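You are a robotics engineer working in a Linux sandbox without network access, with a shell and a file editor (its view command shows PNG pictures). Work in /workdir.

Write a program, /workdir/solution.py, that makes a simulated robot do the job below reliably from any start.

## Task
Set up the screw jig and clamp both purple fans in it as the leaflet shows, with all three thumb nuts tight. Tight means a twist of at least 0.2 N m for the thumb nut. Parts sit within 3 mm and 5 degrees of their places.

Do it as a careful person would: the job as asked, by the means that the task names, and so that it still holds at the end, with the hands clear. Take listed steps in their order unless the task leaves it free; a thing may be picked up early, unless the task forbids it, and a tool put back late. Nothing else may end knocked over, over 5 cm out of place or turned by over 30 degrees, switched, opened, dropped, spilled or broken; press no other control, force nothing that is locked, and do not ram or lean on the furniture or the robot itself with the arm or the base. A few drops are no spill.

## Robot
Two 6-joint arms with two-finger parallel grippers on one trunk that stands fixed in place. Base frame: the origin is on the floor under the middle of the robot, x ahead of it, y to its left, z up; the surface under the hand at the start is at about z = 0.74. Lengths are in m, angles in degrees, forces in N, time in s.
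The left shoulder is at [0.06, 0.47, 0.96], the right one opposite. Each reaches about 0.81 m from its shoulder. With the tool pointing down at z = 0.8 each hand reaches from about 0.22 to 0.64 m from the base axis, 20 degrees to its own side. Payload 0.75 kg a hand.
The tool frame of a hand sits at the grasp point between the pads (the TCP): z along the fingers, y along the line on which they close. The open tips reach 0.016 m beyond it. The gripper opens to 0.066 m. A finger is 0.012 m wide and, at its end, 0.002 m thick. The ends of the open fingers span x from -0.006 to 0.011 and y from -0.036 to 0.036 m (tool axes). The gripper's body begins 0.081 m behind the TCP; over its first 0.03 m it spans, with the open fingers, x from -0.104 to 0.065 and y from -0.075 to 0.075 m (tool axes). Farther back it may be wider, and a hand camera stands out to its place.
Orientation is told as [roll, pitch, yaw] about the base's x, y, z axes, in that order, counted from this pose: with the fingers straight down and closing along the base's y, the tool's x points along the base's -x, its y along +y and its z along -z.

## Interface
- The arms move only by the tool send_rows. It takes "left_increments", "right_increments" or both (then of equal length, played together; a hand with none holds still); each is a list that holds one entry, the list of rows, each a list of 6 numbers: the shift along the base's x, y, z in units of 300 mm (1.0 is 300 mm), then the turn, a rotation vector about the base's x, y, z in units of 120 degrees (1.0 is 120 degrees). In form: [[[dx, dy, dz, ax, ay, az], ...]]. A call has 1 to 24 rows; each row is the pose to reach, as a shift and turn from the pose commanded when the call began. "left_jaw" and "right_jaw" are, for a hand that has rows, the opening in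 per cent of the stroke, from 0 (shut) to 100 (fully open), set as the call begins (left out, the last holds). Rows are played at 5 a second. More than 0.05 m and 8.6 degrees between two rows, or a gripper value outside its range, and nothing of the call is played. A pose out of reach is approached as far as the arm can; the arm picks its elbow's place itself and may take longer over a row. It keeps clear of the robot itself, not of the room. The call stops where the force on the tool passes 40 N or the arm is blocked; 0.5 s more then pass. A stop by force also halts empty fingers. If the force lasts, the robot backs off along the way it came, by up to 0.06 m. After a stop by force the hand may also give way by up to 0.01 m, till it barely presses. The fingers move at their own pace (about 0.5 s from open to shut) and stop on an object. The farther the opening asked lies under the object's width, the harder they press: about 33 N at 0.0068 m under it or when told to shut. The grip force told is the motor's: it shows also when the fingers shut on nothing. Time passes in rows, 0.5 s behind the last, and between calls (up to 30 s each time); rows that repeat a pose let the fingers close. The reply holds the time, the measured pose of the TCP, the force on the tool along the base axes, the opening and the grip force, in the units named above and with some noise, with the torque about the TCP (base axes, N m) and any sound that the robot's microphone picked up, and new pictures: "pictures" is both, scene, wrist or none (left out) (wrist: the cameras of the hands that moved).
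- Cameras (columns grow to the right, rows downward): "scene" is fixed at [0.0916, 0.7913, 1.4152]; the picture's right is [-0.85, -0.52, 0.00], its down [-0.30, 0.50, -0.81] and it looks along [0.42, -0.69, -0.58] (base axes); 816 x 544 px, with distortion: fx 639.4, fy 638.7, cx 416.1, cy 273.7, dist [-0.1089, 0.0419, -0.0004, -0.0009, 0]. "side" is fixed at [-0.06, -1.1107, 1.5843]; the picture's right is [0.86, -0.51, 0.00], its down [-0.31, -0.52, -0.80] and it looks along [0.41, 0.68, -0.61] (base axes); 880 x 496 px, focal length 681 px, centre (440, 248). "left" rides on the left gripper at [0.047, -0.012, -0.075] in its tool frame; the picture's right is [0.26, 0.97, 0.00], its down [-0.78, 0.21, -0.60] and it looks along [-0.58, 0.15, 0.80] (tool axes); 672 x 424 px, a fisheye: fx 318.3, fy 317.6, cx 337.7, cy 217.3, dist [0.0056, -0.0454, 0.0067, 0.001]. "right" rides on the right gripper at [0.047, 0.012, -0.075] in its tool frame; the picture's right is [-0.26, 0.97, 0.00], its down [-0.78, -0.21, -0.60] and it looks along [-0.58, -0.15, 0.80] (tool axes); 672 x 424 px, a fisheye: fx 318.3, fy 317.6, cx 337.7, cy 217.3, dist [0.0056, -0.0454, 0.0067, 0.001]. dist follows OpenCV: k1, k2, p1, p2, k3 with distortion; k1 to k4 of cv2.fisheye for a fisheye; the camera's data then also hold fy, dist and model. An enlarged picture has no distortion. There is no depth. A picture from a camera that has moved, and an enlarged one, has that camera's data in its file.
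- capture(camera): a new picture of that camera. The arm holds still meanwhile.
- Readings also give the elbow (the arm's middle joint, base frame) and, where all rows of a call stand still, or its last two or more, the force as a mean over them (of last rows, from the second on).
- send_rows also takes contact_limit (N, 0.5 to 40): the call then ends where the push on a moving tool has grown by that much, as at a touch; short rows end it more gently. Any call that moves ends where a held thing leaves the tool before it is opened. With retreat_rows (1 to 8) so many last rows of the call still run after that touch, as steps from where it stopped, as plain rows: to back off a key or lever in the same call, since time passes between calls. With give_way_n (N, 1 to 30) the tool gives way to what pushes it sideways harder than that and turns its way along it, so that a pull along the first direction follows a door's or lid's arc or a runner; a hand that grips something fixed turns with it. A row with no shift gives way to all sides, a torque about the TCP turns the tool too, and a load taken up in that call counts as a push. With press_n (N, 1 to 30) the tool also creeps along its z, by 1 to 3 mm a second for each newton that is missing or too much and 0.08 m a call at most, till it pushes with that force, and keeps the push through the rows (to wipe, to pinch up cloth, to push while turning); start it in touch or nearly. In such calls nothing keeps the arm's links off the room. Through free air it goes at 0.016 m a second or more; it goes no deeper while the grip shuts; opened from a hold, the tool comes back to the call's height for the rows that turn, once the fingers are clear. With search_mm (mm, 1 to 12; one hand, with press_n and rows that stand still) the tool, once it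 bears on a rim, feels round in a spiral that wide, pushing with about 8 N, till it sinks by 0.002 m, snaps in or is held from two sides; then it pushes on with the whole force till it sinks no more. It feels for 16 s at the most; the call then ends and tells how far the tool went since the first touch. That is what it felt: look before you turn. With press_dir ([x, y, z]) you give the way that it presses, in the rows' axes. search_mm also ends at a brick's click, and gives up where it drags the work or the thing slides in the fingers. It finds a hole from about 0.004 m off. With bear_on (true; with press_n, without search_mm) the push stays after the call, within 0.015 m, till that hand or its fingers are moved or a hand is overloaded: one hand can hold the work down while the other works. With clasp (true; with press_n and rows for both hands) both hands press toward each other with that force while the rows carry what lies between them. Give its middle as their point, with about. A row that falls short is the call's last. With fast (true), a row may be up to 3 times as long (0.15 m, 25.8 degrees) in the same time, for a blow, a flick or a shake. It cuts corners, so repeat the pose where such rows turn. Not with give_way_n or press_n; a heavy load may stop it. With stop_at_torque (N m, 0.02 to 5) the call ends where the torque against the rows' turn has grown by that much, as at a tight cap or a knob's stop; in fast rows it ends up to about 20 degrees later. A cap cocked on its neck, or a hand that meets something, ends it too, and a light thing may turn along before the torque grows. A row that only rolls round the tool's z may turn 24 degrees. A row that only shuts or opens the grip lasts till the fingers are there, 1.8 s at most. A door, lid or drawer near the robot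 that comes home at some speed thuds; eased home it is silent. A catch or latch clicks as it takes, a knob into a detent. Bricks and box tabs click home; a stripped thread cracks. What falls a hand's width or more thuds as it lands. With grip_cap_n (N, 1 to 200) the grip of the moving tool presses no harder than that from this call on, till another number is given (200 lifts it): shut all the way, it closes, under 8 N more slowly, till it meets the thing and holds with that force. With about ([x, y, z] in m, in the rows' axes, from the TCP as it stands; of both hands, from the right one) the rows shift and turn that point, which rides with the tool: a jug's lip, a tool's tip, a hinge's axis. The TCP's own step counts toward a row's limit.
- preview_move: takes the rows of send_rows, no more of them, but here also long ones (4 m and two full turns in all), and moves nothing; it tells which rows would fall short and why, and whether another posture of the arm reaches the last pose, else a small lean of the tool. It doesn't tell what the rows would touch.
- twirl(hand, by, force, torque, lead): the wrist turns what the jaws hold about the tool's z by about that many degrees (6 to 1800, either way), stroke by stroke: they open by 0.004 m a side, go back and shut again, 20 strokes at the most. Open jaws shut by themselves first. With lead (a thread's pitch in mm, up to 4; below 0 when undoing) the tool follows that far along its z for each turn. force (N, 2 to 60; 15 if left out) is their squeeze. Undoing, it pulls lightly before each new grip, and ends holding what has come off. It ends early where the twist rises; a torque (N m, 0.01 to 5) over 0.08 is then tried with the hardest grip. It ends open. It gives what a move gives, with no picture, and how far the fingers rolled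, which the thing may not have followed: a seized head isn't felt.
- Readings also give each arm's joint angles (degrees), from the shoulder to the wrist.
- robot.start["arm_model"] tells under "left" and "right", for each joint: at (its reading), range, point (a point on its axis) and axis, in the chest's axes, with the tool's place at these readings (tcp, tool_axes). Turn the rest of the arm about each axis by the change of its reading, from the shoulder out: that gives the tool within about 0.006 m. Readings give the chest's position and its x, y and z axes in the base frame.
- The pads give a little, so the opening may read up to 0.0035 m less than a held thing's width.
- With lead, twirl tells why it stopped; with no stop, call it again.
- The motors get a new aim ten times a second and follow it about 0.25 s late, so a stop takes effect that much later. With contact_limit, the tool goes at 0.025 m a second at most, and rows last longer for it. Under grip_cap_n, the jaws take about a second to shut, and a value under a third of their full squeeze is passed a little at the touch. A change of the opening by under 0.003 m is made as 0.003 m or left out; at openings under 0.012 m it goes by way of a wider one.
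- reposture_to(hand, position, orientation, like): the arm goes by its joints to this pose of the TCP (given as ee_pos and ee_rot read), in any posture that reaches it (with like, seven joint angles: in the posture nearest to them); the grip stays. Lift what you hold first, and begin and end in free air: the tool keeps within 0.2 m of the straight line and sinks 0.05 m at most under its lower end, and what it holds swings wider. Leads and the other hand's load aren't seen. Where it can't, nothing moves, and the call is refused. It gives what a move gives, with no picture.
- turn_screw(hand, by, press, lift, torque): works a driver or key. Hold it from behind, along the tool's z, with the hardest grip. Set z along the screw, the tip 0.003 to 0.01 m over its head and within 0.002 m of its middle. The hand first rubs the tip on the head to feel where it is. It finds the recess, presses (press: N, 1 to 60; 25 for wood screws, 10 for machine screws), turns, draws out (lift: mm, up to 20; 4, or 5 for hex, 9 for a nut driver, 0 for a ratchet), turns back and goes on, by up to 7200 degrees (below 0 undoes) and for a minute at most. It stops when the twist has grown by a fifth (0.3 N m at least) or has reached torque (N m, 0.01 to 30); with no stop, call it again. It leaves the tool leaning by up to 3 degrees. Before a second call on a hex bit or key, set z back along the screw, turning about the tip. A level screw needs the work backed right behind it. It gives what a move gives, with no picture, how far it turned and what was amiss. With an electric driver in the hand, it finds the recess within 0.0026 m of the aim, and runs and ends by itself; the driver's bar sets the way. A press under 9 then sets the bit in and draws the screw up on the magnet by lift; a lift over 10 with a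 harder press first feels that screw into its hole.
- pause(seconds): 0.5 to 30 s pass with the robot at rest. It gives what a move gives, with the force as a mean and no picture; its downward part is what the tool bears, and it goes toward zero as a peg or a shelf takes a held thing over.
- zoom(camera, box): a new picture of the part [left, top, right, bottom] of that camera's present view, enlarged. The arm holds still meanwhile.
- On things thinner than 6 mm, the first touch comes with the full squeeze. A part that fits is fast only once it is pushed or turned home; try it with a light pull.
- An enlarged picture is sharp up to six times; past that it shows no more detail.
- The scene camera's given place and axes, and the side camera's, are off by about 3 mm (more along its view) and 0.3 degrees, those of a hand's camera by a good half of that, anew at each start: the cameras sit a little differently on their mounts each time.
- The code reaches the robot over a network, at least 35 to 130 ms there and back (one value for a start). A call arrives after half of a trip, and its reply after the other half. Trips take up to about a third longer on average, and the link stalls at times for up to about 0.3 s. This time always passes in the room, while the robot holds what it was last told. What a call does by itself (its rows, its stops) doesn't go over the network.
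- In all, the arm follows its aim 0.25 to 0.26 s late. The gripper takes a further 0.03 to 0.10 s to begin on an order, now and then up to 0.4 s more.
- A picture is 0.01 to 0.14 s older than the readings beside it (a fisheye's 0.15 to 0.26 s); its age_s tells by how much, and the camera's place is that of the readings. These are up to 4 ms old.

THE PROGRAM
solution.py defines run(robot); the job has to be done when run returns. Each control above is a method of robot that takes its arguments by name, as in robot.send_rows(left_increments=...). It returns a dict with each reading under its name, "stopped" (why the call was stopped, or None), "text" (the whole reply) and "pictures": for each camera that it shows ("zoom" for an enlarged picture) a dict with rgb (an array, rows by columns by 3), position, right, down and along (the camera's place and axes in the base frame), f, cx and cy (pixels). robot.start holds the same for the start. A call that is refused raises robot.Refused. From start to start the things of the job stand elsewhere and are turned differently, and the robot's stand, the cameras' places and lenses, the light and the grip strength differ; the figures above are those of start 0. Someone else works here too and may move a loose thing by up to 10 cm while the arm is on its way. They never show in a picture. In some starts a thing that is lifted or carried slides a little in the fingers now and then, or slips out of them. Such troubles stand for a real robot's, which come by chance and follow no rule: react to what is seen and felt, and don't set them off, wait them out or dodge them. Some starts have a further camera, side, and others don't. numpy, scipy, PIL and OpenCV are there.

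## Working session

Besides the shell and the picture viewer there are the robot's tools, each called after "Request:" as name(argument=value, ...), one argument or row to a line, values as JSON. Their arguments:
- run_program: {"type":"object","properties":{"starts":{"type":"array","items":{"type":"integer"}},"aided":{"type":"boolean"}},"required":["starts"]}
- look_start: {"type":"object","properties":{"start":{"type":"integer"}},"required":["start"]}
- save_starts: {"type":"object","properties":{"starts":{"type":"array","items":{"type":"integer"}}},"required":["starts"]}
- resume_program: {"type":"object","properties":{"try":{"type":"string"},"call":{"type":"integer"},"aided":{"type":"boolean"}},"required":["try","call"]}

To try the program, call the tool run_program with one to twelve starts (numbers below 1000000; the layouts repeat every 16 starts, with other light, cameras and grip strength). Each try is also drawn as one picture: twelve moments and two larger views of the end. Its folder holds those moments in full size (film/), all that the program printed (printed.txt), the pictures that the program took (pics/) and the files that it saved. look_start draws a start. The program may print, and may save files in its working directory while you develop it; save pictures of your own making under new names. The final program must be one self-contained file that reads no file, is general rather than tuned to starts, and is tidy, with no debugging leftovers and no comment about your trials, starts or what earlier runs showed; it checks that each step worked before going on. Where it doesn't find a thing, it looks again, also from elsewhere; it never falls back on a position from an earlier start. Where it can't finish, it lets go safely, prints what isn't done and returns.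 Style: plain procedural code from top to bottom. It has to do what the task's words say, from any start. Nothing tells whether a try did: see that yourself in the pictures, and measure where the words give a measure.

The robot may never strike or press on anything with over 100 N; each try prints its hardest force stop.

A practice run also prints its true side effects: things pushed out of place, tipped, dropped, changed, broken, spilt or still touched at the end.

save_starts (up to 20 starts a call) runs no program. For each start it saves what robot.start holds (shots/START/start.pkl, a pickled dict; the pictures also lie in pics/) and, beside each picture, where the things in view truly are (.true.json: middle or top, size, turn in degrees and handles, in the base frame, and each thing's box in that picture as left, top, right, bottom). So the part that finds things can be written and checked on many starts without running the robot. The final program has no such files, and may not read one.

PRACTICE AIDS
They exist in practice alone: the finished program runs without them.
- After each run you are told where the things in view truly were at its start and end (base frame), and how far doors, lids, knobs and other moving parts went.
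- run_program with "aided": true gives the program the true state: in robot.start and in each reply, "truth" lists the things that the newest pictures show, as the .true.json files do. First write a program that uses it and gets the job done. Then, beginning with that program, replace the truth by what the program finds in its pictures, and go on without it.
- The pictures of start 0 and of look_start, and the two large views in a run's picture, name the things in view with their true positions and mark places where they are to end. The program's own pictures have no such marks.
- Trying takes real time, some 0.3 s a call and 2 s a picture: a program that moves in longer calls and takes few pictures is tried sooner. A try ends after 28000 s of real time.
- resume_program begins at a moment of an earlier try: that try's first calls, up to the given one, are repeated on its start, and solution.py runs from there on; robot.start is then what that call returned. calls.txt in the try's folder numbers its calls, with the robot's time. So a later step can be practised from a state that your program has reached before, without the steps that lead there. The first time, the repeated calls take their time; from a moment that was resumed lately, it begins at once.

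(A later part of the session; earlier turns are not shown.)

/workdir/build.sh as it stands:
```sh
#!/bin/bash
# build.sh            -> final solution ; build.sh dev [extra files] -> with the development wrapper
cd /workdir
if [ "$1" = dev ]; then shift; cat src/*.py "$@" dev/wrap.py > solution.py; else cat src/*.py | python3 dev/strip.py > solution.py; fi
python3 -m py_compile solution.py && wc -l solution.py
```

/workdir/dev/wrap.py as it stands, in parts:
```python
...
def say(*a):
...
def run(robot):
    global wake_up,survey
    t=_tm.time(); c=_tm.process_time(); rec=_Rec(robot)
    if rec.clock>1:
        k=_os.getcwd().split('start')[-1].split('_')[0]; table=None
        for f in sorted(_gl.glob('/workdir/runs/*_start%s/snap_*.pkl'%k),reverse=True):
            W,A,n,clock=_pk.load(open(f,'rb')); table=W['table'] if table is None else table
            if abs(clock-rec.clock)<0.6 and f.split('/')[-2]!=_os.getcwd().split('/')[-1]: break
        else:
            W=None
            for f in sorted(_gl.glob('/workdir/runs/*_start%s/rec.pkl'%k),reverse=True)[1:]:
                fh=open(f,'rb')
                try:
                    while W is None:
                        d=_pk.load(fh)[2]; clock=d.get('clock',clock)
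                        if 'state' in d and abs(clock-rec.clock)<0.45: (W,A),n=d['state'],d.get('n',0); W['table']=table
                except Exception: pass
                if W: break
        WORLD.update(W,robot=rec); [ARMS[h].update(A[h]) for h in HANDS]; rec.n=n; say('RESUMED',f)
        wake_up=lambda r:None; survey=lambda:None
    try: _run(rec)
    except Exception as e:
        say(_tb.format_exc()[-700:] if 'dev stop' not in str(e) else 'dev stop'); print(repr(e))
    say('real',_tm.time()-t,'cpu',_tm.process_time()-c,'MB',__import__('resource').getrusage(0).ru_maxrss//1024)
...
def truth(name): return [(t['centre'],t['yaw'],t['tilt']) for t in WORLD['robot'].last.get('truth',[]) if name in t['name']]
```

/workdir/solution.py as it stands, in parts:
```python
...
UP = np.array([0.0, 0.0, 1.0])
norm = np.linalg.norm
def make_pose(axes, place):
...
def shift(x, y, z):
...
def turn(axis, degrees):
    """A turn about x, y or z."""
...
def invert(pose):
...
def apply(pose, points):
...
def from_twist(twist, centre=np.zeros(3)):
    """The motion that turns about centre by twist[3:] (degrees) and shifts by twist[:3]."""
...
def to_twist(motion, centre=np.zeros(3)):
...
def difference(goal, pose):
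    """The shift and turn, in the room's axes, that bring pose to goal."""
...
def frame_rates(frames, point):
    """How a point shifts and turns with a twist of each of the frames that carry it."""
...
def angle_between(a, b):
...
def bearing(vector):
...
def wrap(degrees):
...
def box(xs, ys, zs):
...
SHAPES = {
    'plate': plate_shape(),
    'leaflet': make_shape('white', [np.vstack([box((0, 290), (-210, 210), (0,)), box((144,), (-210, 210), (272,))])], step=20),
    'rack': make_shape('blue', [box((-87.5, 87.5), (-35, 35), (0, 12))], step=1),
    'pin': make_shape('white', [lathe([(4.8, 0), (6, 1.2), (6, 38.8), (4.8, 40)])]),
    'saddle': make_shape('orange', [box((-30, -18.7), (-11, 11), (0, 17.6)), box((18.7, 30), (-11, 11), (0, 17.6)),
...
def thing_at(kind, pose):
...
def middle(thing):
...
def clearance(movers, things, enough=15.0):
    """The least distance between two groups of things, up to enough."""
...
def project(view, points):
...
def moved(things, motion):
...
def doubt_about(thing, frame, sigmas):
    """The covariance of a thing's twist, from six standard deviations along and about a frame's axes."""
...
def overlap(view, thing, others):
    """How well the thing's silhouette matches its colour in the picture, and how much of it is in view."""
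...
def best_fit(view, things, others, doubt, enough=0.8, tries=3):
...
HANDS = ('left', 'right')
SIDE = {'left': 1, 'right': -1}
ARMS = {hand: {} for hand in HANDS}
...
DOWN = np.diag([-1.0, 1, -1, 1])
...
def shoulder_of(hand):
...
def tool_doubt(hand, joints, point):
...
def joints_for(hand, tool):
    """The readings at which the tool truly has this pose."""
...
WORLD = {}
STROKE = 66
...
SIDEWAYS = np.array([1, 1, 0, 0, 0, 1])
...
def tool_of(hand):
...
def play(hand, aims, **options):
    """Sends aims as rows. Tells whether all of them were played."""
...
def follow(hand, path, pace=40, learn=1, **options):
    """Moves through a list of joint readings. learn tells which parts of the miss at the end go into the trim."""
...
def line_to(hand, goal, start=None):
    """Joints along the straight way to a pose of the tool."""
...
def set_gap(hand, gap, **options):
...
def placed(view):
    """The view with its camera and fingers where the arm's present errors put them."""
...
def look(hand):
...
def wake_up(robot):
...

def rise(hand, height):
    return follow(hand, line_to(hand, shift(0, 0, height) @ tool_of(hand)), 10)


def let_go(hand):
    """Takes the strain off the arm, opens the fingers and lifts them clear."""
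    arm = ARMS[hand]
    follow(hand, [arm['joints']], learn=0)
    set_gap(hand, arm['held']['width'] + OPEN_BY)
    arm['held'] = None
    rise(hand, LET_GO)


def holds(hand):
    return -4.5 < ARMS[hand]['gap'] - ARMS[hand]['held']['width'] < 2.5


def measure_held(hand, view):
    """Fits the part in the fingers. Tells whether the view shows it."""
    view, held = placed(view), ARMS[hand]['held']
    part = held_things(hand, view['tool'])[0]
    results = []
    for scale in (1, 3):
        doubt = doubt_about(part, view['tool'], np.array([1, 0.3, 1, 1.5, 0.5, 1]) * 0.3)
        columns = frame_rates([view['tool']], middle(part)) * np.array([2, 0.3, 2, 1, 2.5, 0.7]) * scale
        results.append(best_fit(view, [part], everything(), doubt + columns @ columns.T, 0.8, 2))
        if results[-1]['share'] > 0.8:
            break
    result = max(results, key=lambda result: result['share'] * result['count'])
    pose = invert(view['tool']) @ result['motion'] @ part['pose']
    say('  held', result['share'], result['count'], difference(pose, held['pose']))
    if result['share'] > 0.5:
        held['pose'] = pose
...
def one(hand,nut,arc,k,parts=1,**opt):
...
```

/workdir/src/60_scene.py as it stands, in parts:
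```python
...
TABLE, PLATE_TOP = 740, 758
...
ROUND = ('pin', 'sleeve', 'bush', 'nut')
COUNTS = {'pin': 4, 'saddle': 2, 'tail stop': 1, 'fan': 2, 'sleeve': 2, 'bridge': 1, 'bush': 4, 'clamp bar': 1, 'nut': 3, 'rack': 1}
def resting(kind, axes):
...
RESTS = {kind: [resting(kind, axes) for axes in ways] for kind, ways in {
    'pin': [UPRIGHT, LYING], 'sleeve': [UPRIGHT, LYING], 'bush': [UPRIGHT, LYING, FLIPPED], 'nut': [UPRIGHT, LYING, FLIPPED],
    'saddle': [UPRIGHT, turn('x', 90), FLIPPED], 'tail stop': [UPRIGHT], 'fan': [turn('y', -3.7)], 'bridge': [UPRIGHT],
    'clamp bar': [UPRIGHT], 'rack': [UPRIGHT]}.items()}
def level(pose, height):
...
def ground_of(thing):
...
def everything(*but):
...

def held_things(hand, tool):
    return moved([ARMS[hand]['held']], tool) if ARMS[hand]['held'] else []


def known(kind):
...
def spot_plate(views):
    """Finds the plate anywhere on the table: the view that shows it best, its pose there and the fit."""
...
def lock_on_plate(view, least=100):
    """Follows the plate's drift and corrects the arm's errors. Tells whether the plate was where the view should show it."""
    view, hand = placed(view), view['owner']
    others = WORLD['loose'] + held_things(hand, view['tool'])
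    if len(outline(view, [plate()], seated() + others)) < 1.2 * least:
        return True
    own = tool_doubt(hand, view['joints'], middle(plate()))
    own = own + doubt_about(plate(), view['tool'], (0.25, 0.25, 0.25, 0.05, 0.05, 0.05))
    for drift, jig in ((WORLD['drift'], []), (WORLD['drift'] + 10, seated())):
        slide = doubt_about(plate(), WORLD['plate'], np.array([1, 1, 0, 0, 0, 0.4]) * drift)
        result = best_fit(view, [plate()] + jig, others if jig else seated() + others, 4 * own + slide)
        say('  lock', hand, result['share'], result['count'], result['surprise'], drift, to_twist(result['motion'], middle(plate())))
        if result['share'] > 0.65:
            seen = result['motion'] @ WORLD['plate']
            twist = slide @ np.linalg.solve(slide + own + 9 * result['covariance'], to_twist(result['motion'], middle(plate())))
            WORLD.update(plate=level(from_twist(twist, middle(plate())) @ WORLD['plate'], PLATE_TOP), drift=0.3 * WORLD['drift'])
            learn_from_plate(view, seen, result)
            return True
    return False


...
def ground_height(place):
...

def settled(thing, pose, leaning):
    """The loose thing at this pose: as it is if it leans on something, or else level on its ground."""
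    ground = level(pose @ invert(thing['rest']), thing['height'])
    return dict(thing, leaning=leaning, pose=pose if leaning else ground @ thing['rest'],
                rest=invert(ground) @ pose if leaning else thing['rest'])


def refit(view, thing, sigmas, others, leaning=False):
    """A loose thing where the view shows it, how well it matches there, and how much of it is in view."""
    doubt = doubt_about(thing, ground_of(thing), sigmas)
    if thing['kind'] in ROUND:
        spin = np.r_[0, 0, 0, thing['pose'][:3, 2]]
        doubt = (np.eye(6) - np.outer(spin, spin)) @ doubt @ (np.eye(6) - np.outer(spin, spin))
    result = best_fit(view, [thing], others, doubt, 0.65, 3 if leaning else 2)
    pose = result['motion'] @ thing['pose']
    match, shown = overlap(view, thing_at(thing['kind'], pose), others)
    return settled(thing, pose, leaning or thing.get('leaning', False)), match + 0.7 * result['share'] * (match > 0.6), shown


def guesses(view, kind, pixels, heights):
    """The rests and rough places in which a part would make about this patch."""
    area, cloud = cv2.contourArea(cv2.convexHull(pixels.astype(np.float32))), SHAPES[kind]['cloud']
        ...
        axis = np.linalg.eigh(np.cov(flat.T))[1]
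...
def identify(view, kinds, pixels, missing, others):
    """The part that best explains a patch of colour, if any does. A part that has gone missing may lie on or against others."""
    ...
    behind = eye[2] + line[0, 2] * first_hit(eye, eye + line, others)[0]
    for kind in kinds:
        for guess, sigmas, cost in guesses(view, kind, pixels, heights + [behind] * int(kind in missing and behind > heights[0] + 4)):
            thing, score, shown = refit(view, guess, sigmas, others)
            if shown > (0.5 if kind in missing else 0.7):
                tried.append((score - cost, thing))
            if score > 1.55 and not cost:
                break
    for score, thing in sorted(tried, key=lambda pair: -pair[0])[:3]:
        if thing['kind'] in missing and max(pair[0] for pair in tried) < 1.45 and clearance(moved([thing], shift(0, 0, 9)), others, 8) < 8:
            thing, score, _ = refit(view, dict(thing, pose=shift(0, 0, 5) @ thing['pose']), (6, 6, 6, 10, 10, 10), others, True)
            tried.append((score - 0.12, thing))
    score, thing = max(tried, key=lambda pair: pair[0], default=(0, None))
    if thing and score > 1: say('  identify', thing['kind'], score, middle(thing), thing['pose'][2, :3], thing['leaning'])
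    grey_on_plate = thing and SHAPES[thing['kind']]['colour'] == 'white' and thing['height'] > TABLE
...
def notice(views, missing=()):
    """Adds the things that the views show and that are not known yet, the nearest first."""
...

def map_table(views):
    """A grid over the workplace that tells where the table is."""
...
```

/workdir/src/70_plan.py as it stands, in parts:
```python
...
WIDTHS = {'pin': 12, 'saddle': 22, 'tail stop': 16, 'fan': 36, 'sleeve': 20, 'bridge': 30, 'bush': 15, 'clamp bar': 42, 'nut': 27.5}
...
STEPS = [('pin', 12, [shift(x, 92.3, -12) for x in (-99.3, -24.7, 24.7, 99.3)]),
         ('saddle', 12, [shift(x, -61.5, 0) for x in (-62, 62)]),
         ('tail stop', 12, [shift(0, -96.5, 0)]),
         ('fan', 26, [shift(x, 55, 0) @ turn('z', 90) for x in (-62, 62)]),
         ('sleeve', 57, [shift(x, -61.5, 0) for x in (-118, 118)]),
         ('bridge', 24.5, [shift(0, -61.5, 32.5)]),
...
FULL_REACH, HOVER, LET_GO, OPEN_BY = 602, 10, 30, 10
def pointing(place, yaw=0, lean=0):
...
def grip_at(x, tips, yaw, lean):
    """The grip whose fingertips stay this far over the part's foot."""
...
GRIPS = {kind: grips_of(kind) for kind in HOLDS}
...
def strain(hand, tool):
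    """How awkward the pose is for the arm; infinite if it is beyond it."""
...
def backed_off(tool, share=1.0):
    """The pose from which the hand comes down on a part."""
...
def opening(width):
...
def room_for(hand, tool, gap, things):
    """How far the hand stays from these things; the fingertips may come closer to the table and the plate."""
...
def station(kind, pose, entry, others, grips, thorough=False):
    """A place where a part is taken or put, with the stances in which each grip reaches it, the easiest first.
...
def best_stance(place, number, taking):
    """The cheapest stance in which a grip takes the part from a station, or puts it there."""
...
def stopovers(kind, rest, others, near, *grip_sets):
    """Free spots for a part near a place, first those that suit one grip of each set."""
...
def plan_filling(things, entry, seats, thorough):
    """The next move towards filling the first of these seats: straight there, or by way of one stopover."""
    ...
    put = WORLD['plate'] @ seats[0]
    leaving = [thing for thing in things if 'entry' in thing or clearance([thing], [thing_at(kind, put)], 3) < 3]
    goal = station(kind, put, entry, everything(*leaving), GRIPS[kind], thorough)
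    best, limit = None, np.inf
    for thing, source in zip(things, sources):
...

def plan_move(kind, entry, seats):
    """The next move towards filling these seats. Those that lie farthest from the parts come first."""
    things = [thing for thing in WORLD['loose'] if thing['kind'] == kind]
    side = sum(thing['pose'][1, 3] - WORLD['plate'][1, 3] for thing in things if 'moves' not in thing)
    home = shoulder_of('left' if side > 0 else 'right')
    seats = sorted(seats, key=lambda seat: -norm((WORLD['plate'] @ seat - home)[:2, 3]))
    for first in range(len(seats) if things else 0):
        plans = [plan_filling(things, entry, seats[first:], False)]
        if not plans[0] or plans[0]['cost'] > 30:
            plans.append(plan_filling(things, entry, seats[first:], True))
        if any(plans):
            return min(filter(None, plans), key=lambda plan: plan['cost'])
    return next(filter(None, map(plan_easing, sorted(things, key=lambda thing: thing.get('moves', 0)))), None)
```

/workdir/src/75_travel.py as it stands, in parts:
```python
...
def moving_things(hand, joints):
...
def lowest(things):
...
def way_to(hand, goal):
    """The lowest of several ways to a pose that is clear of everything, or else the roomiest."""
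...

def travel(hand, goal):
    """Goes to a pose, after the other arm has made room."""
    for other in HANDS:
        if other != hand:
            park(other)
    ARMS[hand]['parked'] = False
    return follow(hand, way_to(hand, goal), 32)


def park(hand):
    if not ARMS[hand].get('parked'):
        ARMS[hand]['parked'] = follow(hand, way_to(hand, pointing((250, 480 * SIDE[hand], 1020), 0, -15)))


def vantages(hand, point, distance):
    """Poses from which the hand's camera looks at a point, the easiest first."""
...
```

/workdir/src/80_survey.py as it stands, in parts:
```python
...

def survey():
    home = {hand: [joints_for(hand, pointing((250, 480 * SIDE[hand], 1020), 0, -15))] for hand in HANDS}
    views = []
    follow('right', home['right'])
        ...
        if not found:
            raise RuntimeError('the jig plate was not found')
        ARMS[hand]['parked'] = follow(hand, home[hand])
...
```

```bash
cd /workdir && python3 - <<'E'
s=open('src/60_scene.py').read()
a=s.index("def refit("); b=s.index("def guesses(")
s=s[:a]+'''def refit(view, thing, sigmas, others, more_doubt=0):
    """Fits a loose thing: the thing where the view shows it, the fit, how well it matches and how much of it is in view."""
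    spin = np.r_[0, 0, 0, thing['pose'][:3, 2]] * (thing['kind'] in ROUND)
    no_spin = np.eye(6) - np.outer(spin, spin)
    doubt = no_spin @ doubt_about(thing, ground_of(thing), sigmas) @ no_spin
    result = best_fit(view, [thing], others, doubt + more_doubt, 0.75, 3 if thing.get('leaning') else 2)
    pose = result['motion'] @ thing['pose']
    match, shown = overlap(view, thing_at(thing['kind'], pose), others)
    ground = level(pose @ invert(thing['rest']), thing['height'])
    rest = invert(ground) @ pose if thing.get('leaning') else thing['rest']
    return dict(result, thing=dict(thing, pose=ground @ rest, rest=rest), score=match + 0.7 * result['share'] * (match > 0.55), shown=shown)


'''+s[b:]
a=s.index("def settled("); b=s.index("def refit(")
s=s[:a]+s[b:]
a=s.index("    for kind in kinds:\n        for guess, sigmas, cost"); b=s.index("    score, thing = max(tried")
s=s[:a]+'''    for kind in kinds:
        for guess, sigmas, cost in guesses(view, kind, pixels, heights + [behind] * int(kind in missing and behind > heights[0] + 4)):
            seen = refit(view, guess, sigmas, others)
            if seen['shown'] > (0.5 if kind in missing else 0.7):
                tried.append((seen['score'] - cost, seen['thing']))
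            if seen['score'] > 1.55 and not cost:
                break
    for _, thing in sorted(tried, key=lambda pair: -pair[0])[:3]:
        propped = thing['kind'] in missing and clearance(moved([thing], shift(0, 0, 9)), others, 8) < 8
        if propped and max(pair[0] for pair in tried) < 1.45:
            seen = refit(view, dict(thing, pose=shift(0, 0, 5) @ thing['pose'], leaning=True), (6, 6, 6, 10, 10, 10), others)
            tried.append((seen['score'] - 0.12, seen['thing']))
'''+s[b:]
s=s.replace("thing['pose'][2, :3], thing['leaning'])","thing['pose'][2, :3], thing.get('leaning'))")
s=s.replace('''def held_things(hand, tool):''','''def all_but(pose):
    return [thing for thing in everything() if norm(thing['pose'] - pose) > 0.01]


def held_things(hand, tool):''')
s=s.replace("def map_table(views):",'''def map_table(views):''')
open('src/60_scene.py','w').write(s)

s=open('src/70_plan.py').read()
s=s.replace('''    leaving = [thing for thing in things if 'entry' in thing or clearance([thing], [thing_at(kind, put)], 3) < 3]
    goal = station(kind, put, entry, everything(*leaving), GRIPS[kind], thorough)
''','''    goal = station(kind, put, entry, everything(*things[:len(things) == 1]), GRIPS[kind], thorough)
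''')
a=s.index("def plan_move(")
s=s[:a]+'''def plan_move(kind, entry, seats):
    """The next move towards filling these seats. A part on the plate comes first, and so does the farthest seat."""
    things = [thing for thing in WORLD['loose'] if thing['kind'] == kind]
    side = sum(thing['pose'][1, 3] - WORLD['plate'][1, 3] for thing in things if 'moves' not in thing)
    home = shoulder_of('left' if side > 0 else 'right')
    seats = sorted(seats, key=lambda seat: -norm((WORLD['plate'] @ seat - home)[:2, 3]))
    on_plate = [[thing] for thing in things if thing['height'] != TABLE or thing.get('leaning')]
    for group in on_plate + [things] * (len(things) > len(on_plate)):
        for first in range(len(seats)):
            plans = [plan_filling(group, entry, seats[first:], False)]
            if not plans[0] or plans[0]['cost'] > 30:
                plans.append(plan_filling(group, entry, seats[first:], True))
            if any(plans):
                return min(filter(None, plans), key=lambda plan: plan['cost'])
        plan = next(filter(None, map(plan_easing, sorted(group, key=lambda thing: thing.get('moves', 0)))), None)
        if plan:
            return plan
    return None
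'''
open('src/70_plan.py','w').write(s)

s=open('src/75_travel.py').read()
s=s.replace('''def travel(hand, goal):
    """Goes to a pose, after the other arm has made room."""
    for other in HANDS:
        if other != hand:
            park(other)
    ARMS[hand]['parked'] = False
    return follow(hand, way_to(hand, goal), 32)


def park(hand):
    if not ARMS[hand].get('parked'):
        ARMS[hand]['parked'] = follow(hand, way_to(hand, pointing((250, 480 * SIDE[hand], 1020), 0, -15)))
''','''def rise(hand, height):
    return follow(hand, line_to(hand, shift(0, 0, height) @ tool_of(hand)), 10)


def lift_clear(hand):
    """Lifts the hand straight up while it is close to anything."""
    for _ in range(3):
        shapes = moving_things(hand, ARMS[hand]['joints'])
        if clearance(shapes, everything(), 4) < 4 or lowest(shapes) < TABLE + 10:
            rise(hand, 22)


def travel(hand, goal):
    """Goes to a pose, after the other arm has made room."""
    for other in HANDS:
        if other != hand:
            park(other)
    ARMS[hand]['parked'] = False
    lift_clear(hand)
    return follow(hand, way_to(hand, goal), 32)


def parking_place(hand):
    return pointing((250, 480 * SIDE[hand], 1020), 0, -15)


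def park(hand):
    for _ in range(3):
        if not ARMS[hand]['parked']:
            lift_clear(hand)
            ARMS[hand]['parked'] = follow(hand, way_to(hand, parking_place(hand)))
''')
open('src/75_travel.py','w').write(s)
s=open('src/80_survey.py').read()
s=s.replace("pointing((250, 480 * SIDE[hand], 1020), 0, -15)","parking_place(hand)")
open('src/80_survey.py','w').write(s)
E
cat > src/82_tracking.py <<'E'

# ---------------------------------------------------------------- keeping track of things

def is_loose(thing):
    return any(other is thing for other in WORLD['loose'])


def forget(thing):
    WORLD['loose'] = [other for other in WORLD['loose'] if other is not thing]


def lose(kind, place):
    WORLD['lost'].append((kind, np.r_[place[:2], ground_height(place)]))


def refresh(view):
    """Follows the things that have shifted a little, forgets those that are gone, and adds the new ones."""
    view = placed(view)
    for thing in list(WORLD['loose']):
        if norm(middle(thing) - view['pose'][:3, 3]) < 340 and 'entry' not in thing:
            others = everything(thing) + held_things(view['owner'], view['tool'])
            match, shown = overlap(view, thing, others)
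            if shown > 0.5 and match < 0.6:
                seen = refit(view, thing, (4, 4, 1.5, 0.3, 0.3, 4), others)
                say('  refit', thing['kind'], middle(thing), middle(seen['thing']), seen['score'], seen['shown'])
                if seen['score'] > 0.85:
                    thing.update(seen['thing'])
                elif seen['shown'] > 0.5:
                    forget(thing)
                    lose(thing['kind'], middle(thing))
    notice([view], [kind for kind in COUNTS if len(known(kind)) < COUNTS[kind]])


def look_at(point, side=0):
    """Looks at a point from over the table, from one of several sides. Returns the view, if there is one."""
    sides = []
    for hand in sorted(HANDS, key=lambda hand: -SIDE[hand] * point[1]):
        for tool in vantages(hand, point, 260) if len(sides) <= side and not ARMS[hand]['held'] else ():
            if all(norm(difference(tool, other)[3:]) > 50 for _, other in sides):
                sides.append((hand, tool))
            if len(sides) > side:
                break
    if not sides or not travel(*sides[-1]):
        return None
    set_gap(sides[-1][0], STROKE)
    view = look(sides[-1][0])
    found = not lock_on_plate(view, 250) and spot_plate([view])
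    if found:
        WORLD.update(plate=level(found[1], PLATE_TOP), drift=2)
        lock_on_plate(view)
    return placed(view)


def seek(kind, count, everywhere=True):
    """Looks about till this many parts of a kind are known: where one was lost, then all over the table."""
    lost = [place for other, place in WORLD['lost'][::-1] if other == kind][:2]
    side = np.sign(sum(thing['pose'][1, 3] for thing in known(kind) if is_loose(thing)) or 1)
    grid = [np.array([x, y * sign, TABLE]) for sign in (side, -side) for y in (300, 500, 120) for x in (380, 620)]
    looks = [(place, side) for side in range(3) for place in lost]
    if everywhere:
        looks += [(place, side) for side in range(2) for place in grid + [WORLD['plate'][:3, 3]]]
    for place, side in looks:
        if len(known(kind)) >= count:
            break
        say('  seeking', kind, place, side)
        view = look_at(place, side)
        if view:
            refresh(view)
    return len(known(kind)) >= count
E
cat > src/85_handling.py <<'E'

# ---------------------------------------------------------------- picking

def locate(hand, thing):
    """The motion that brings a loose thing to where the hand's camera sees it; None if it is gone or lies another way."""
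    view, others, shape = look(hand), everything(thing), SHAPES[thing['kind']]
    sigmas = (4, 4, 4, 4, 4, 4) if thing.get('leaning') else (2.5 + shape['radius'] / 20, 3, 0.5, 0.2, 0.2, 3)
    seen = refit(view, thing, sigmas, others, 2 * tool_doubt(hand, view['joints'], middle(thing)))
    say('  locate', seen['share'], seen['count'], seen['score'], seen['shown'], to_twist(seen['motion'], middle(thing)))
    there = seen['share'] > 0.45 and seen['score'] > 1
    if there:
        thing.update(seen['thing'])
    if there and seen['score'] < 1.45 and 'entry' not in thing:
        other = identify(view, [thing['kind']], project(view, apply(thing['pose'], shape['cloud'])), [thing['kind']], others)
        if other and angle_between(other['pose'][2, :3], thing['pose'][2, :3]) > 7 and thing.get('doubted', 0) < 2:
            thing.update(other, leaning=other.get('leaning'), doubted=thing.get('doubted', 0) + 1)
            say('NOTE lies otherwise', thing['pose'][2, :3])
            return None
    if not there:
        forget(thing)
        lose(thing['kind'], middle(thing))
    refresh(view)
    return seen['motion'] if is_loose(thing) else None


def settle(hand, goal, allowed, pace=12):
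    """Goes straight to a pose, and again while it misses by more than allowed."""
    for _ in range(4):
        if not follow(hand, line_to(hand, goal), pace):
            return False
        miss = difference(goal, tool_of(hand))
        say('  settle', miss)
        if norm(miss[:3]) < allowed:
            break
    return norm(miss[:3]) < 2.5 * allowed


def let_go(hand):
    """Takes the strain off the arm, opens the fingers and lifts them clear."""
    arm = ARMS[hand]
    follow(hand, [arm['joints']], learn=0)
    set_gap(hand, opening(arm['held']['width']))
    arm['held'] = None
    rise(hand, LET_GO)


def holds(hand):
    return -4.5 < ARMS[hand]['gap'] - ARMS[hand]['held']['width'] < 3.5


def measure_held(hand, view):
    """Fits the part in the fingers. Tells whether the view shows it."""
    view, held = placed(view), ARMS[hand]['held']
    part, results = held_things(hand, view['tool'])[0], []
    for scale in (1, 3, 7):
        doubt = doubt_about(part, view['tool'], np.array([1, 0.3, 1, 1.5, 0.5, 1]) * 0.3)
        columns = frame_rates([view['tool']], middle(part)) * np.array([2, 0.3, 2, 1, 2.5, 0.7]) * scale
        if all(result['share'] < (0.8 if scale == 3 else 0.6) for result in results):
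            results.append(best_fit(view, [part], everything(), doubt + columns @ columns.T, 0.8, 2))
    result = max(results, key=lambda result: result['share'] * result['count'])
    pose = invert(view['tool']) @ result['motion'] @ part['pose']
    if held['kind'] in ROUND:
        pose = pose @ turn('z', bearing(pose[1, :3]) - 90)
    say('  held', result['share'], result['count'], difference(pose, held['pose']))
    if result['share'] > 0.45:
        held['pose'] = pose
    return result['share'] > 0.45


def pick(plan, lift):
    """Tells whether the part is in the hand and off the ground."""
    thing, grip, take = plan['thing'], plan['grip'], plan['take']
    hand, tool = grip['hand'], take['pose'] @ grip['pose']
    if not travel(hand, backed_off(tool)):
        return False
    set_gap(hand, STROKE if room_for(hand, tool_of(hand), STROKE, everything()) > 4 else take['gap'])
    motion = locate(hand, thing)
    if motion is None or norm(difference(motion @ tool, tool)[:3]) > 25:
        return False
    tool = motion @ tool
    thing['failed'] = thing.get('failed', ()) + (plan['number'],)
    if min(room_for(hand, backed_off(tool, share), take['gap'], everything(thing)) for share in (0, 0.5)) < -2.5:
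        return False
    set_gap(hand, take['gap'])
    if not (settle(hand, backed_off(tool, 0.45), 3 if take['gap'] - grip['width'] > 8 else 1.5) and settle(hand, tool, 2.2, 8)):
        rise(hand, LET_GO)
        return False
    set_gap(hand, 0)
    ARMS[hand]['held'] = dict(thing_at(thing['kind'], invert(grip['pose'])), width=grip['width'], moves=thing.get('moves', 0))
    say('  gripped', ARMS[hand]['gap'], difference(tool, tool_of(hand)))
    if not holds(hand):
        ARMS[hand]['held']['width'] = max(grip['width'], ARMS[hand]['gap'])
        let_go(hand)
        refresh(look(hand))
        return False
    forget(thing)
    return rise(hand, lift) and holds(hand) and measure_held(hand, look(hand))


# ---------------------------------------------------------------- placing

def held_pose(hand):
    return tool_of(hand) @ ARMS[hand]['held']['pose']


def held_grip(hand):
    return {'hand': hand, 'pose': invert(ARMS[hand]['held']['pose']), 'cost': 0, 'width': ARMS[hand]['held']['width']}


def part_miss(hand, put):
    """How the held part's foot would have to move to sit at put."""
    return difference(put, held_pose(hand))


def lower_to(hand, put, height, pace, learn=1):
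    return follow(hand, line_to(hand, shift(0, 0, height) @ put @ held_grip(hand)['pose']), pace, learn)


def wiggle(hand, put, radius, depth):
    """Bears down a little harder, draws towards the seat and circles, so that a chamfer can lead the part in."""
    arm = ARMS[hand]
    miss = part_miss(hand, put) * SIDEWAYS * 0.7
    swing = 0 if arm['held']['kind'] in ROUND else 0.4 * np.degrees(radius / SHAPES[arm['held']['kind']]['radius'])
    centre = apply(arm['aim'] @ invert(tool_of(hand)), put[:3, 3])
    aims = []
    for row in range(1, 18):
        size, angle = min(1, row / 3, (17 - row) / 3), row * np.pi / 4
        circling = size * np.array([radius * np.cos(angle), radius * np.sin(angle), 0, 0, 0, swing * np.sin(0.6 * angle)])
        aims.append(from_twist(circling + miss + (0, 0, -depth, 0, 0, 0), centre) @ arm['aim'])
    arm['trim'] = arm['trim'] + miss
    return play(hand, aims)


def slide_home(hand, put, entry):
    """Lowers the part from its entry to its seat, and wiggles wherever it sticks."""
    arm, height, stuck = ARMS[hand], entry + 1, 0
    trim = arm['trim']
    while stuck < (5 if entry else 1):
        before = height
        if stuck:
            moving = wiggle(hand, put, 1 + stuck, 3 * (stuck < 3))
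        else:
            moving = lower_to(hand, put, max(height - (7 if height > entry - 3 else 25), -4), 3 if height > entry - 3 else 6, 0)
        height = -part_miss(hand, put)[2]
        say('  slide', stuck, part_miss(hand, put), arm['force'])
        WORLD['drift'] += 0.15 * (entry > 0) + 3 * (not moving)
        if height < 1.3 or not moving:
            break
        stuck = 0 if height < before - 3 else stuck + 1
    arm['trim'] = trim
    follow(hand, [arm['joints']], learn=0)


def off_seat(pose, put, kind):
    """How far the corners of a part lie from their places, at the most."""
    shape = SHAPES[kind]
    corners = box(*np.c_[shape['low'], shape['high']]) * ((0, 0, 1) if kind in ROUND else (1, 1, 1))
    return np.abs(apply(pose, corners) - apply(put, corners)).max()


def best_put(hand, put, entry):
    """Of the like poses at a place, the one that best suits the part as it lies in the fingers, or None."""
    place = station(ARMS[hand]['held']['kind'], put, entry, everything(), [held_grip(hand)], True)
    return best_stance(dict(place, **{'least room': -1.5}), 0, False).get('pose')


def hover(hand, put, entry):
    """Brings the held part over its place, as low as leaves room to spare."""
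    tools = [shift(0, 0, entry + HOVER + more) @ put @ held_grip(hand)['pose'] for more in range(0, 37, 6)]
    tool = next((tool for tool in tools if room_for(hand, tool, ARMS[hand]['gap'], everything()) >= 7), tools[-1])
    return follow(hand, line_to(hand, tool), 8) if norm(difference(tool, tool_of(hand))) < 25 else travel(hand, tool)


def close_in(hand, put, entry):
    """Lowers the held part, in corrected steps, to just over its entry."""
    for height in [*np.arange(-part_miss(hand, put)[2] - 9, entry + 9, -9), entry + 4, entry + 3, entry + 2.5]:
        if not lower_to(hand, put, height, 5):
            return False
        say('  near', part_miss(hand, put))
        if height < entry + 5 and off_seat(shift(0, 0, part_miss(hand, put)[2]) @ held_pose(hand), put, ARMS[hand]['held']['kind']) < 1.3:
            break
    return True


def place(hand, put, entry):
    """Brings the held part to a seat (entry above 0) or a free spot and lets it go there. Returns its pose, or None."""
    kind = ARMS[hand]['held']['kind']
    for attempt in range(5):
        put = best_put(hand, put, entry)
        if put is None or not hover(hand, put, entry):
            return None
        view, before, expected = look(hand), WORLD['plate'], put @ held_grip(hand)['pose']
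        locked = lock_on_plate(view)
        measured = holds(hand) and measure_held(hand, view)
        if not entry:
            refresh(view)
        put = WORLD['plate'] @ invert(before) @ put if entry else put
        if not (locked and measured if entry else ARMS[hand]['gap'] > 5) or clearance([thing_at(kind, put)], WORLD['loose'], 2) < 2:
            return None
        if norm(difference(put @ held_grip(hand)['pose'], expected)) > 10:
            continue
        if not close_in(hand, put, entry):
            return None
        slide_home(hand, put, entry)
        if ARMS[hand]['gap'] < 5:
            return None
        measure_held(hand, look(hand))
        height, off = -part_miss(hand, put)[2], off_seat(held_pose(hand), put, kind)
        say('  home', height < 3 and off < 4, part_miss(hand, put), off)
        if height < 3 and off < 4 or not entry and (attempt or height < 4):
            let_go(hand)
            return put
        rise(hand, entry + HOVER + 8 - height)
    return None


def lies_at(view, kind, put):
    """Whether the view shows the part in this place."""
    view, part = placed(view), thing_at(kind, put)
    doubt = doubt_about(part, put, (1.5, 1.5, 1.5, 1, 1, 1)) * (kind not in ROUND) + doubt_about(part, put, (1, 1, 1, 0.5, 0.5, 0))
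    result = best_fit(view, [part], everything(), doubt)
    off, (match, _) = off_seat(result['motion'] @ put, put, kind), overlap(view, part, everything())
    say('  check', kind, result['share'], result['count'], off, match)
    return result['share'] > 0.45 and result['count'] > 15 and off < 3 and match > 0.5


def confirm(hand, kind, put):
    """Checks that a part stayed where it was let go, if need be from other sides too."""
    before, view = WORLD['plate'], look(hand)
    lock_on_plate(view)
    for side in range(3):
        view = look_at(put[:3, 3], side - 1) if side else view
        on_plate = ground_height(put[:3, 3]) == PLATE_TOP
        if view and lies_at(view, kind, WORLD['plate'] @ invert(before) @ put if on_plate else put):
            return True
    lose(kind, put[:3, 3])
    return False


def set_down(hand):
    """Frees the hand of a part that cannot go on: it is put on the table, as level as the grip allows."""
    held, grip = ARMS[hand]['held'], held_grip(hand)
    kind = held['kind']
    hanging = resting(kind, make_pose((DOWN @ held['pose'])[:3, :3], np.zeros(3)))
    spots = (spot for rest in RESTS[kind] + [hanging]
             for spot in itertools.islice(stopovers(kind, rest, everything(), tool_of(hand)[:3, 3], [grip]), 12)
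             if best_put(hand, spot['pose'], 0) is not None)
    for spot in itertools.islice(spots, 4):
        if ARMS[hand]['gap'] > 5 and place(hand, spot['pose'], 0) is not None:
            if confirm(hand, kind, spot['pose']):
                WORLD['loose'].append(dict(spot, moves=held['moves'] + 1))
            return
    lose(kind, held_pose(hand)[:3, 3])
    let_go(hand)


def recover(hand):
    """After a move that failed: sets down what the hand still holds, and looks for what it has lost."""
    held = ARMS[hand]['held']
    if held:
        count = len(known(held['kind']))
        set_gap(hand, 0)
        say('FAILED while holding', ARMS[hand]['gap'])
        WORLD['drift'] += 1
        if ARMS[hand]['gap'] > 5:
            measure_held(hand, look(hand))
            set_down(hand)
        else:
            lose(held['kind'], held_pose(hand)[:3, 3])
            ARMS[hand]['held'] = None
        seek(held['kind'], count, False)
E
cat > src/90_nuts.py <<'E'

# ---------------------------------------------------------------- tightening the nuts
# The hand turns a nut in strokes about the stud. Where the arm cannot reach it from straight
# above, the tool leans and swings round the stud.

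THREAD, PITCH, NOTCH, TIGHT, NUT_GAP = 7.5, 1.25, 6, 0.32, 40


def longest_stroke(seat):
    """The hand and its grips, a notch apart, along the longest clockwise stroke round the nut at this place."""
    best, best_score, others = None, -np.inf, all_but(seat)
    for hand, lean in itertools.product(HANDS, (0, 30, 35, 40, 45, 50, 55)):
        grips = [turn('z', -yaw) @ grip_at(0, 4.5, 0, lean) for yaw in range(0, 360, NOTCH)]
        costs = [strain(hand, seat @ grip) for grip in grips]
        good = [cost < 2.6 and room_for(hand, shift(0, 0, -THREAD) @ seat @ grip, NUT_GAP, others) > 3 for cost, grip in zip(costs, grips)]
        for first in np.flatnonzero(good):
            run = list(itertools.takewhile(good.__getitem__, np.arange(first, first + 41) % len(grips)))
            score = len(run) - lean / 8 - np.mean([costs[i] for i in run])
            if len(run) > 4 and score > best_score:
                best, best_score = (hand, [grips[i] for i in run]), score
    return best


def sight_nut(hand, nut):
    """Measures how far down its stud the nut has come. Returns its pose, or None if the picture does not show it."""
    view = look(hand)
    locked = lock_on_plate(view)
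    part = moved([nut], WORLD['plate'])[0]
    result = best_fit(placed(view), [part], all_but(part['pose']), doubt_about(part, part['pose'], (0.8, 0.8, 1.5, 0.3, 0.3, 0)), 0.7)
    change = to_twist(result['motion'], middle(part))[:3]
    say('  nut', result['share'], result['count'], change, nut['pose'][2, 3] + change[2], truth('nut'))
    if not locked or result['share'] < 0.5:
        return None
    nut['pose'] = shift(0, 0, change[2]) @ nut['pose']
    return shift(*change) @ part['pose']


def stroke_nut(hand, pose, grips, notches):
    """Grips the nut and turns it, so many notches at a time, till it resists. Returns the greatest twist felt, or None."""
    arm, twist, done = ARMS[hand], None, 0
    if not settle(hand, pose @ grips[0], 2, 8):
        return None
    set_gap(hand, 0)
    offset = invert(pose @ grips[0]) @ tool_of(hand)
    while done < len(grips) - 1 and (twist or 0) < TIGHT and abs(arm['gap'] - WIDTHS['nut']) < 3.5:
        path = [joints_for(hand, pose @ grip @ offset) for grip in grips[done + 1:done + 1 + notches]]
        done += len(path)
        free = follow(hand, path, learn=0, **({'stop_at_torque': TIGHT} if notches > 3 else {}))
        twist = max(twist or 0, arm['torque'][2]) if free else TIGHT
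        say('  stroke', done, arm['gap'], arm['torque'] * 100, arm['force'], difference(pose @ grips[done] @ offset, tool_of(hand)))
    WORLD['drift'] += 0.4
    set_gap(hand, NUT_GAP)
    done = np.argmin([norm(difference(pose @ grip, tool_of(hand))[3:]) for grip in grips])
    follow(hand, [joints_for(hand, pose @ grip) for grip in grips[done::-1]])
    return twist


def tighten(nut):
    """Runs a nut down its stud and turns it on till it has resisted in three strokes. Tells whether it did."""
    bottom, choice, firm = nut['pose'][2, 3] - THREAD, longest_stroke(WORLD['plate'] @ nut['pose']), 0
    for _ in range(6 if choice else 0):
        hand, grips = choice
        say('  arc', hand, len(grips), angle_between(grips[0][:3, 2], -UP))
        travel(hand, shift(0, 0, LET_GO) @ WORLD['plate'] @ nut['pose'] @ grips[0])
        set_gap(hand, NUT_GAP)
        for _ in range(10 + 400 // len(grips)):
            pose = sight_nut(hand, nut)
            left = nut['pose'][2, 3] - bottom
            if pose is None:
                break
            if firm:
                twist = stroke_nut(hand, pose, grips[max(len(grips) // 2 - 5, 0):][:10], 3)
            elif left < 1.2:
                twist = stroke_nut(hand, pose, grips, 3)
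            else:
                twist = stroke_nut(hand, pose, grips[:int((left - 0.7) / PITCH * 360 / NOTCH)], len(grips))
            if twist is None:
                break
            firm = firm + 1 if twist >= TIGHT and left < 2.5 else max(firm - 1, 0)
            if firm == 3:
                return rise(hand, LET_GO) or True
        rise(hand, LET_GO)
        WORLD['drift'] += 3
        say('NOTE nut again')
        look_at(WORLD['plate'][:3, 3])
    return False
E
cat > src/95_run.py <<'E'

# ---------------------------------------------------------------- the job

def carry_out(plan, kind_entry):
    """Makes one planned move and notes where the part then is."""
    thing, hand = plan['thing'], plan['grip']['hand']
    lift = 22 + kind_entry * (thing['height'] != TABLE)
    put = place(hand, plan['put'], plan['entry']) if pick(plan, lift) else None
    if put is None:
        recover(hand)
    elif not confirm(hand, thing['kind'], put):
        seek(thing['kind'], len(known(thing['kind'])) + 1, False)
    elif 'seat' in plan:
        WORLD['seated'].append(dict(thing_at(thing['kind'], plan['seat']), seat=plan['seat']))
    else:
        WORLD['loose'].append(dict(plan['spot'], moves=thing.get('moves', 0) + 1))


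def fill_seats(kind, entry, seats):
    """One step of the leaflet. Tells whether all its parts are in place."""
    idle = 0
    for _ in range(5 * len(seats) + 10):
        empty = [seat for seat in seats if not any((thing['seat'] == seat).all() for thing in WORLD['seated'] if thing['kind'] == kind)]
        if not empty:
            return True
        say('MARK', kind)
        if not seek(kind, len(seats) - len(empty) + 1) or idle > 2:
            break
        plan = plan_move(kind, entry, empty)
        if plan:
            say('  plan', plan['grip']['hand'], plan['cost'], 'seat' in plan, to_twist(plan['grip']['pose'] @ DOWN), plan['take']['pose'][:3, 3], plan['put'][:3, 3], plan['take']['askew'])
            carry_out(plan, entry)
        else:
            say('NOTE no plan')
            look_again(kind, idle)
            idle += 1
    return False


def look_again(kind, side):
    """When no move is found, the parts of a kind are looked for anew."""
    for thing in [thing for thing in WORLD['loose'] if thing['kind'] == kind and 'entry' not in thing]:
        view = look_at(middle(thing), side)
        if view:
            forget(thing)
            lose(kind, middle(thing))
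            refresh(view)


def do_job():
    """Returns what is not done, or None."""
    if not survey():
        return 'the jig plate was not found, so nothing was set up'
    for number, (kind, entry, seats) in enumerate(STEPS):
        if not fill_seats(kind, entry, seats):
            return 'not all in place: ' + ', '.join(step[0] for step in STEPS[number:]) + '; no nut is tight'
    slack = 0
    for nut in known('nut'):
        say('MARK', 'tighten')
        slack += not tighten(nut)
    return f'{slack} of the thumb nuts could not be tightened' if slack else None


def run(robot):
    wake_up(robot)
    try:
        undone = do_job()
    except robot.Refused as refusal:
        undone = f'the job stopped at a refused call ({refusal})'
    for hand in HANDS:
        recover(hand)
        park(hand)
    print('Not done: ' + undone if undone else 'Done: both fans are clamped in the jig and all three thumb nuts are tight.')
E
python3 - <<'E'
s=open('/workdir/src/80_survey.py').read()
s=s.replace("raise RuntimeError('the jig plate was not found')","return False").replace("def survey():\n",'def survey():\n    """Finds the plate, the leaflet, the loose things and the table. Tells whether the plate was found."""\n')
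s=s.rstrip()+"\n    return True\n"
open('/workdir/src/80_survey.py','w').write(s)
s=open('/workdir/dev/wrap.py').read()
s=s.replace("survey=lambda:None","survey=lambda:True").replace("say('RESUMED',f)","say('RESUMED',f); [WORLD.setdefault('drift',0),WORLD.update(lost=WORLD.get('lost') if isinstance(WORLD.get('lost'),list) else [])]; [t.setdefault('seat',t['pose']) for t in WORLD['seated']]; [a.setdefault('held',None) for a in ARMS.values()]")
s=s.replace("say(_tb.format_exc()[-700:]","say('Error',_tb.format_exc()[-900:]")
open('/workdir/dev/wrap.py','w').write(s)
E
cat > dev/strip.py <<'E'
import sys,re
lines=[l for l in sys.stdin.read().split('\n') if not re.match(r'\s*(if [^:]*: )?say\(',l)]
text=re.sub(r'\n{4,}','\n\n\n','\n'.join(lines))
text=re.sub(r'([^\n])\n\n(# -{20})',r'\1\n\n\n\2',text)
assert 'say(' not in text and 'truth' not in text
sys.stdout.write(text.rstrip()+'\n')
E
cat > dev/lint.py <<'E'
import ast,builtins,sys
src=open('/workdir/solution.py').read(); t=ast.parse(src)
names=set(dir(builtins))
for n in ast.walk(t):
    if isinstance(n,(ast.FunctionDef,ast.ClassDef)): names.add(n.name)
    elif isinstance(n,(ast.Import,ast.ImportFrom)): names|={(a.asname or a.name).split('.')[0] for a in n.names}
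top=set(names)|{m.id for n in t.body if not isinstance(n,ast.FunctionDef) for m in ast.walk(n) if isinstance(m,ast.Name) and isinstance(m.ctx,ast.Store)}
used={m.id for m in ast.walk(t) if isinstance(m,ast.Name) and isinstance(m.ctx,ast.Load)}
for f in t.body:
    if isinstance(f,ast.FunctionDef):
        loc={m.id for m in ast.walk(f) if isinstance(m,ast.Name) and isinstance(m.ctx,ast.Store)}|{m.arg for m in ast.walk(f) if isinstance(m,ast.arg)}|{m.name for m in ast.walk(f) if isinstance(m,ast.ExceptHandler)}
        loads={m.id for m in ast.walk(f) if isinstance(m,ast.Name) and isinstance(m.ctx,ast.Load)}
        if loads-loc-top: print('undefined',f.name,loads-loc-top)
        funcs={g.name for g in t.body if isinstance(g,ast.FunctionDef)}
        called={m.func.id for m in ast.walk(f) if isinstance(m,ast.Call) and isinstance(m.func,ast.Name)}
        if loc&funcs&called: print('shadowed',f.name,loc&funcs&called)
        if len(sys.argv)>1 and loc-loads-{'_'}: print('unused local',f.name,loc-loads-{'_'})
print('unused',[n for n in top-used-set(dir(builtins)) if n!='run'])
E
./build.sh && python3 dev/lint.py 1; ./build.sh dev; python3 dev/lint.py
```

```text
1976 solution.py
unused ['UP']
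2040 solution.py
unused ['txt', '__init__', '__getattr__', 'dump']
```

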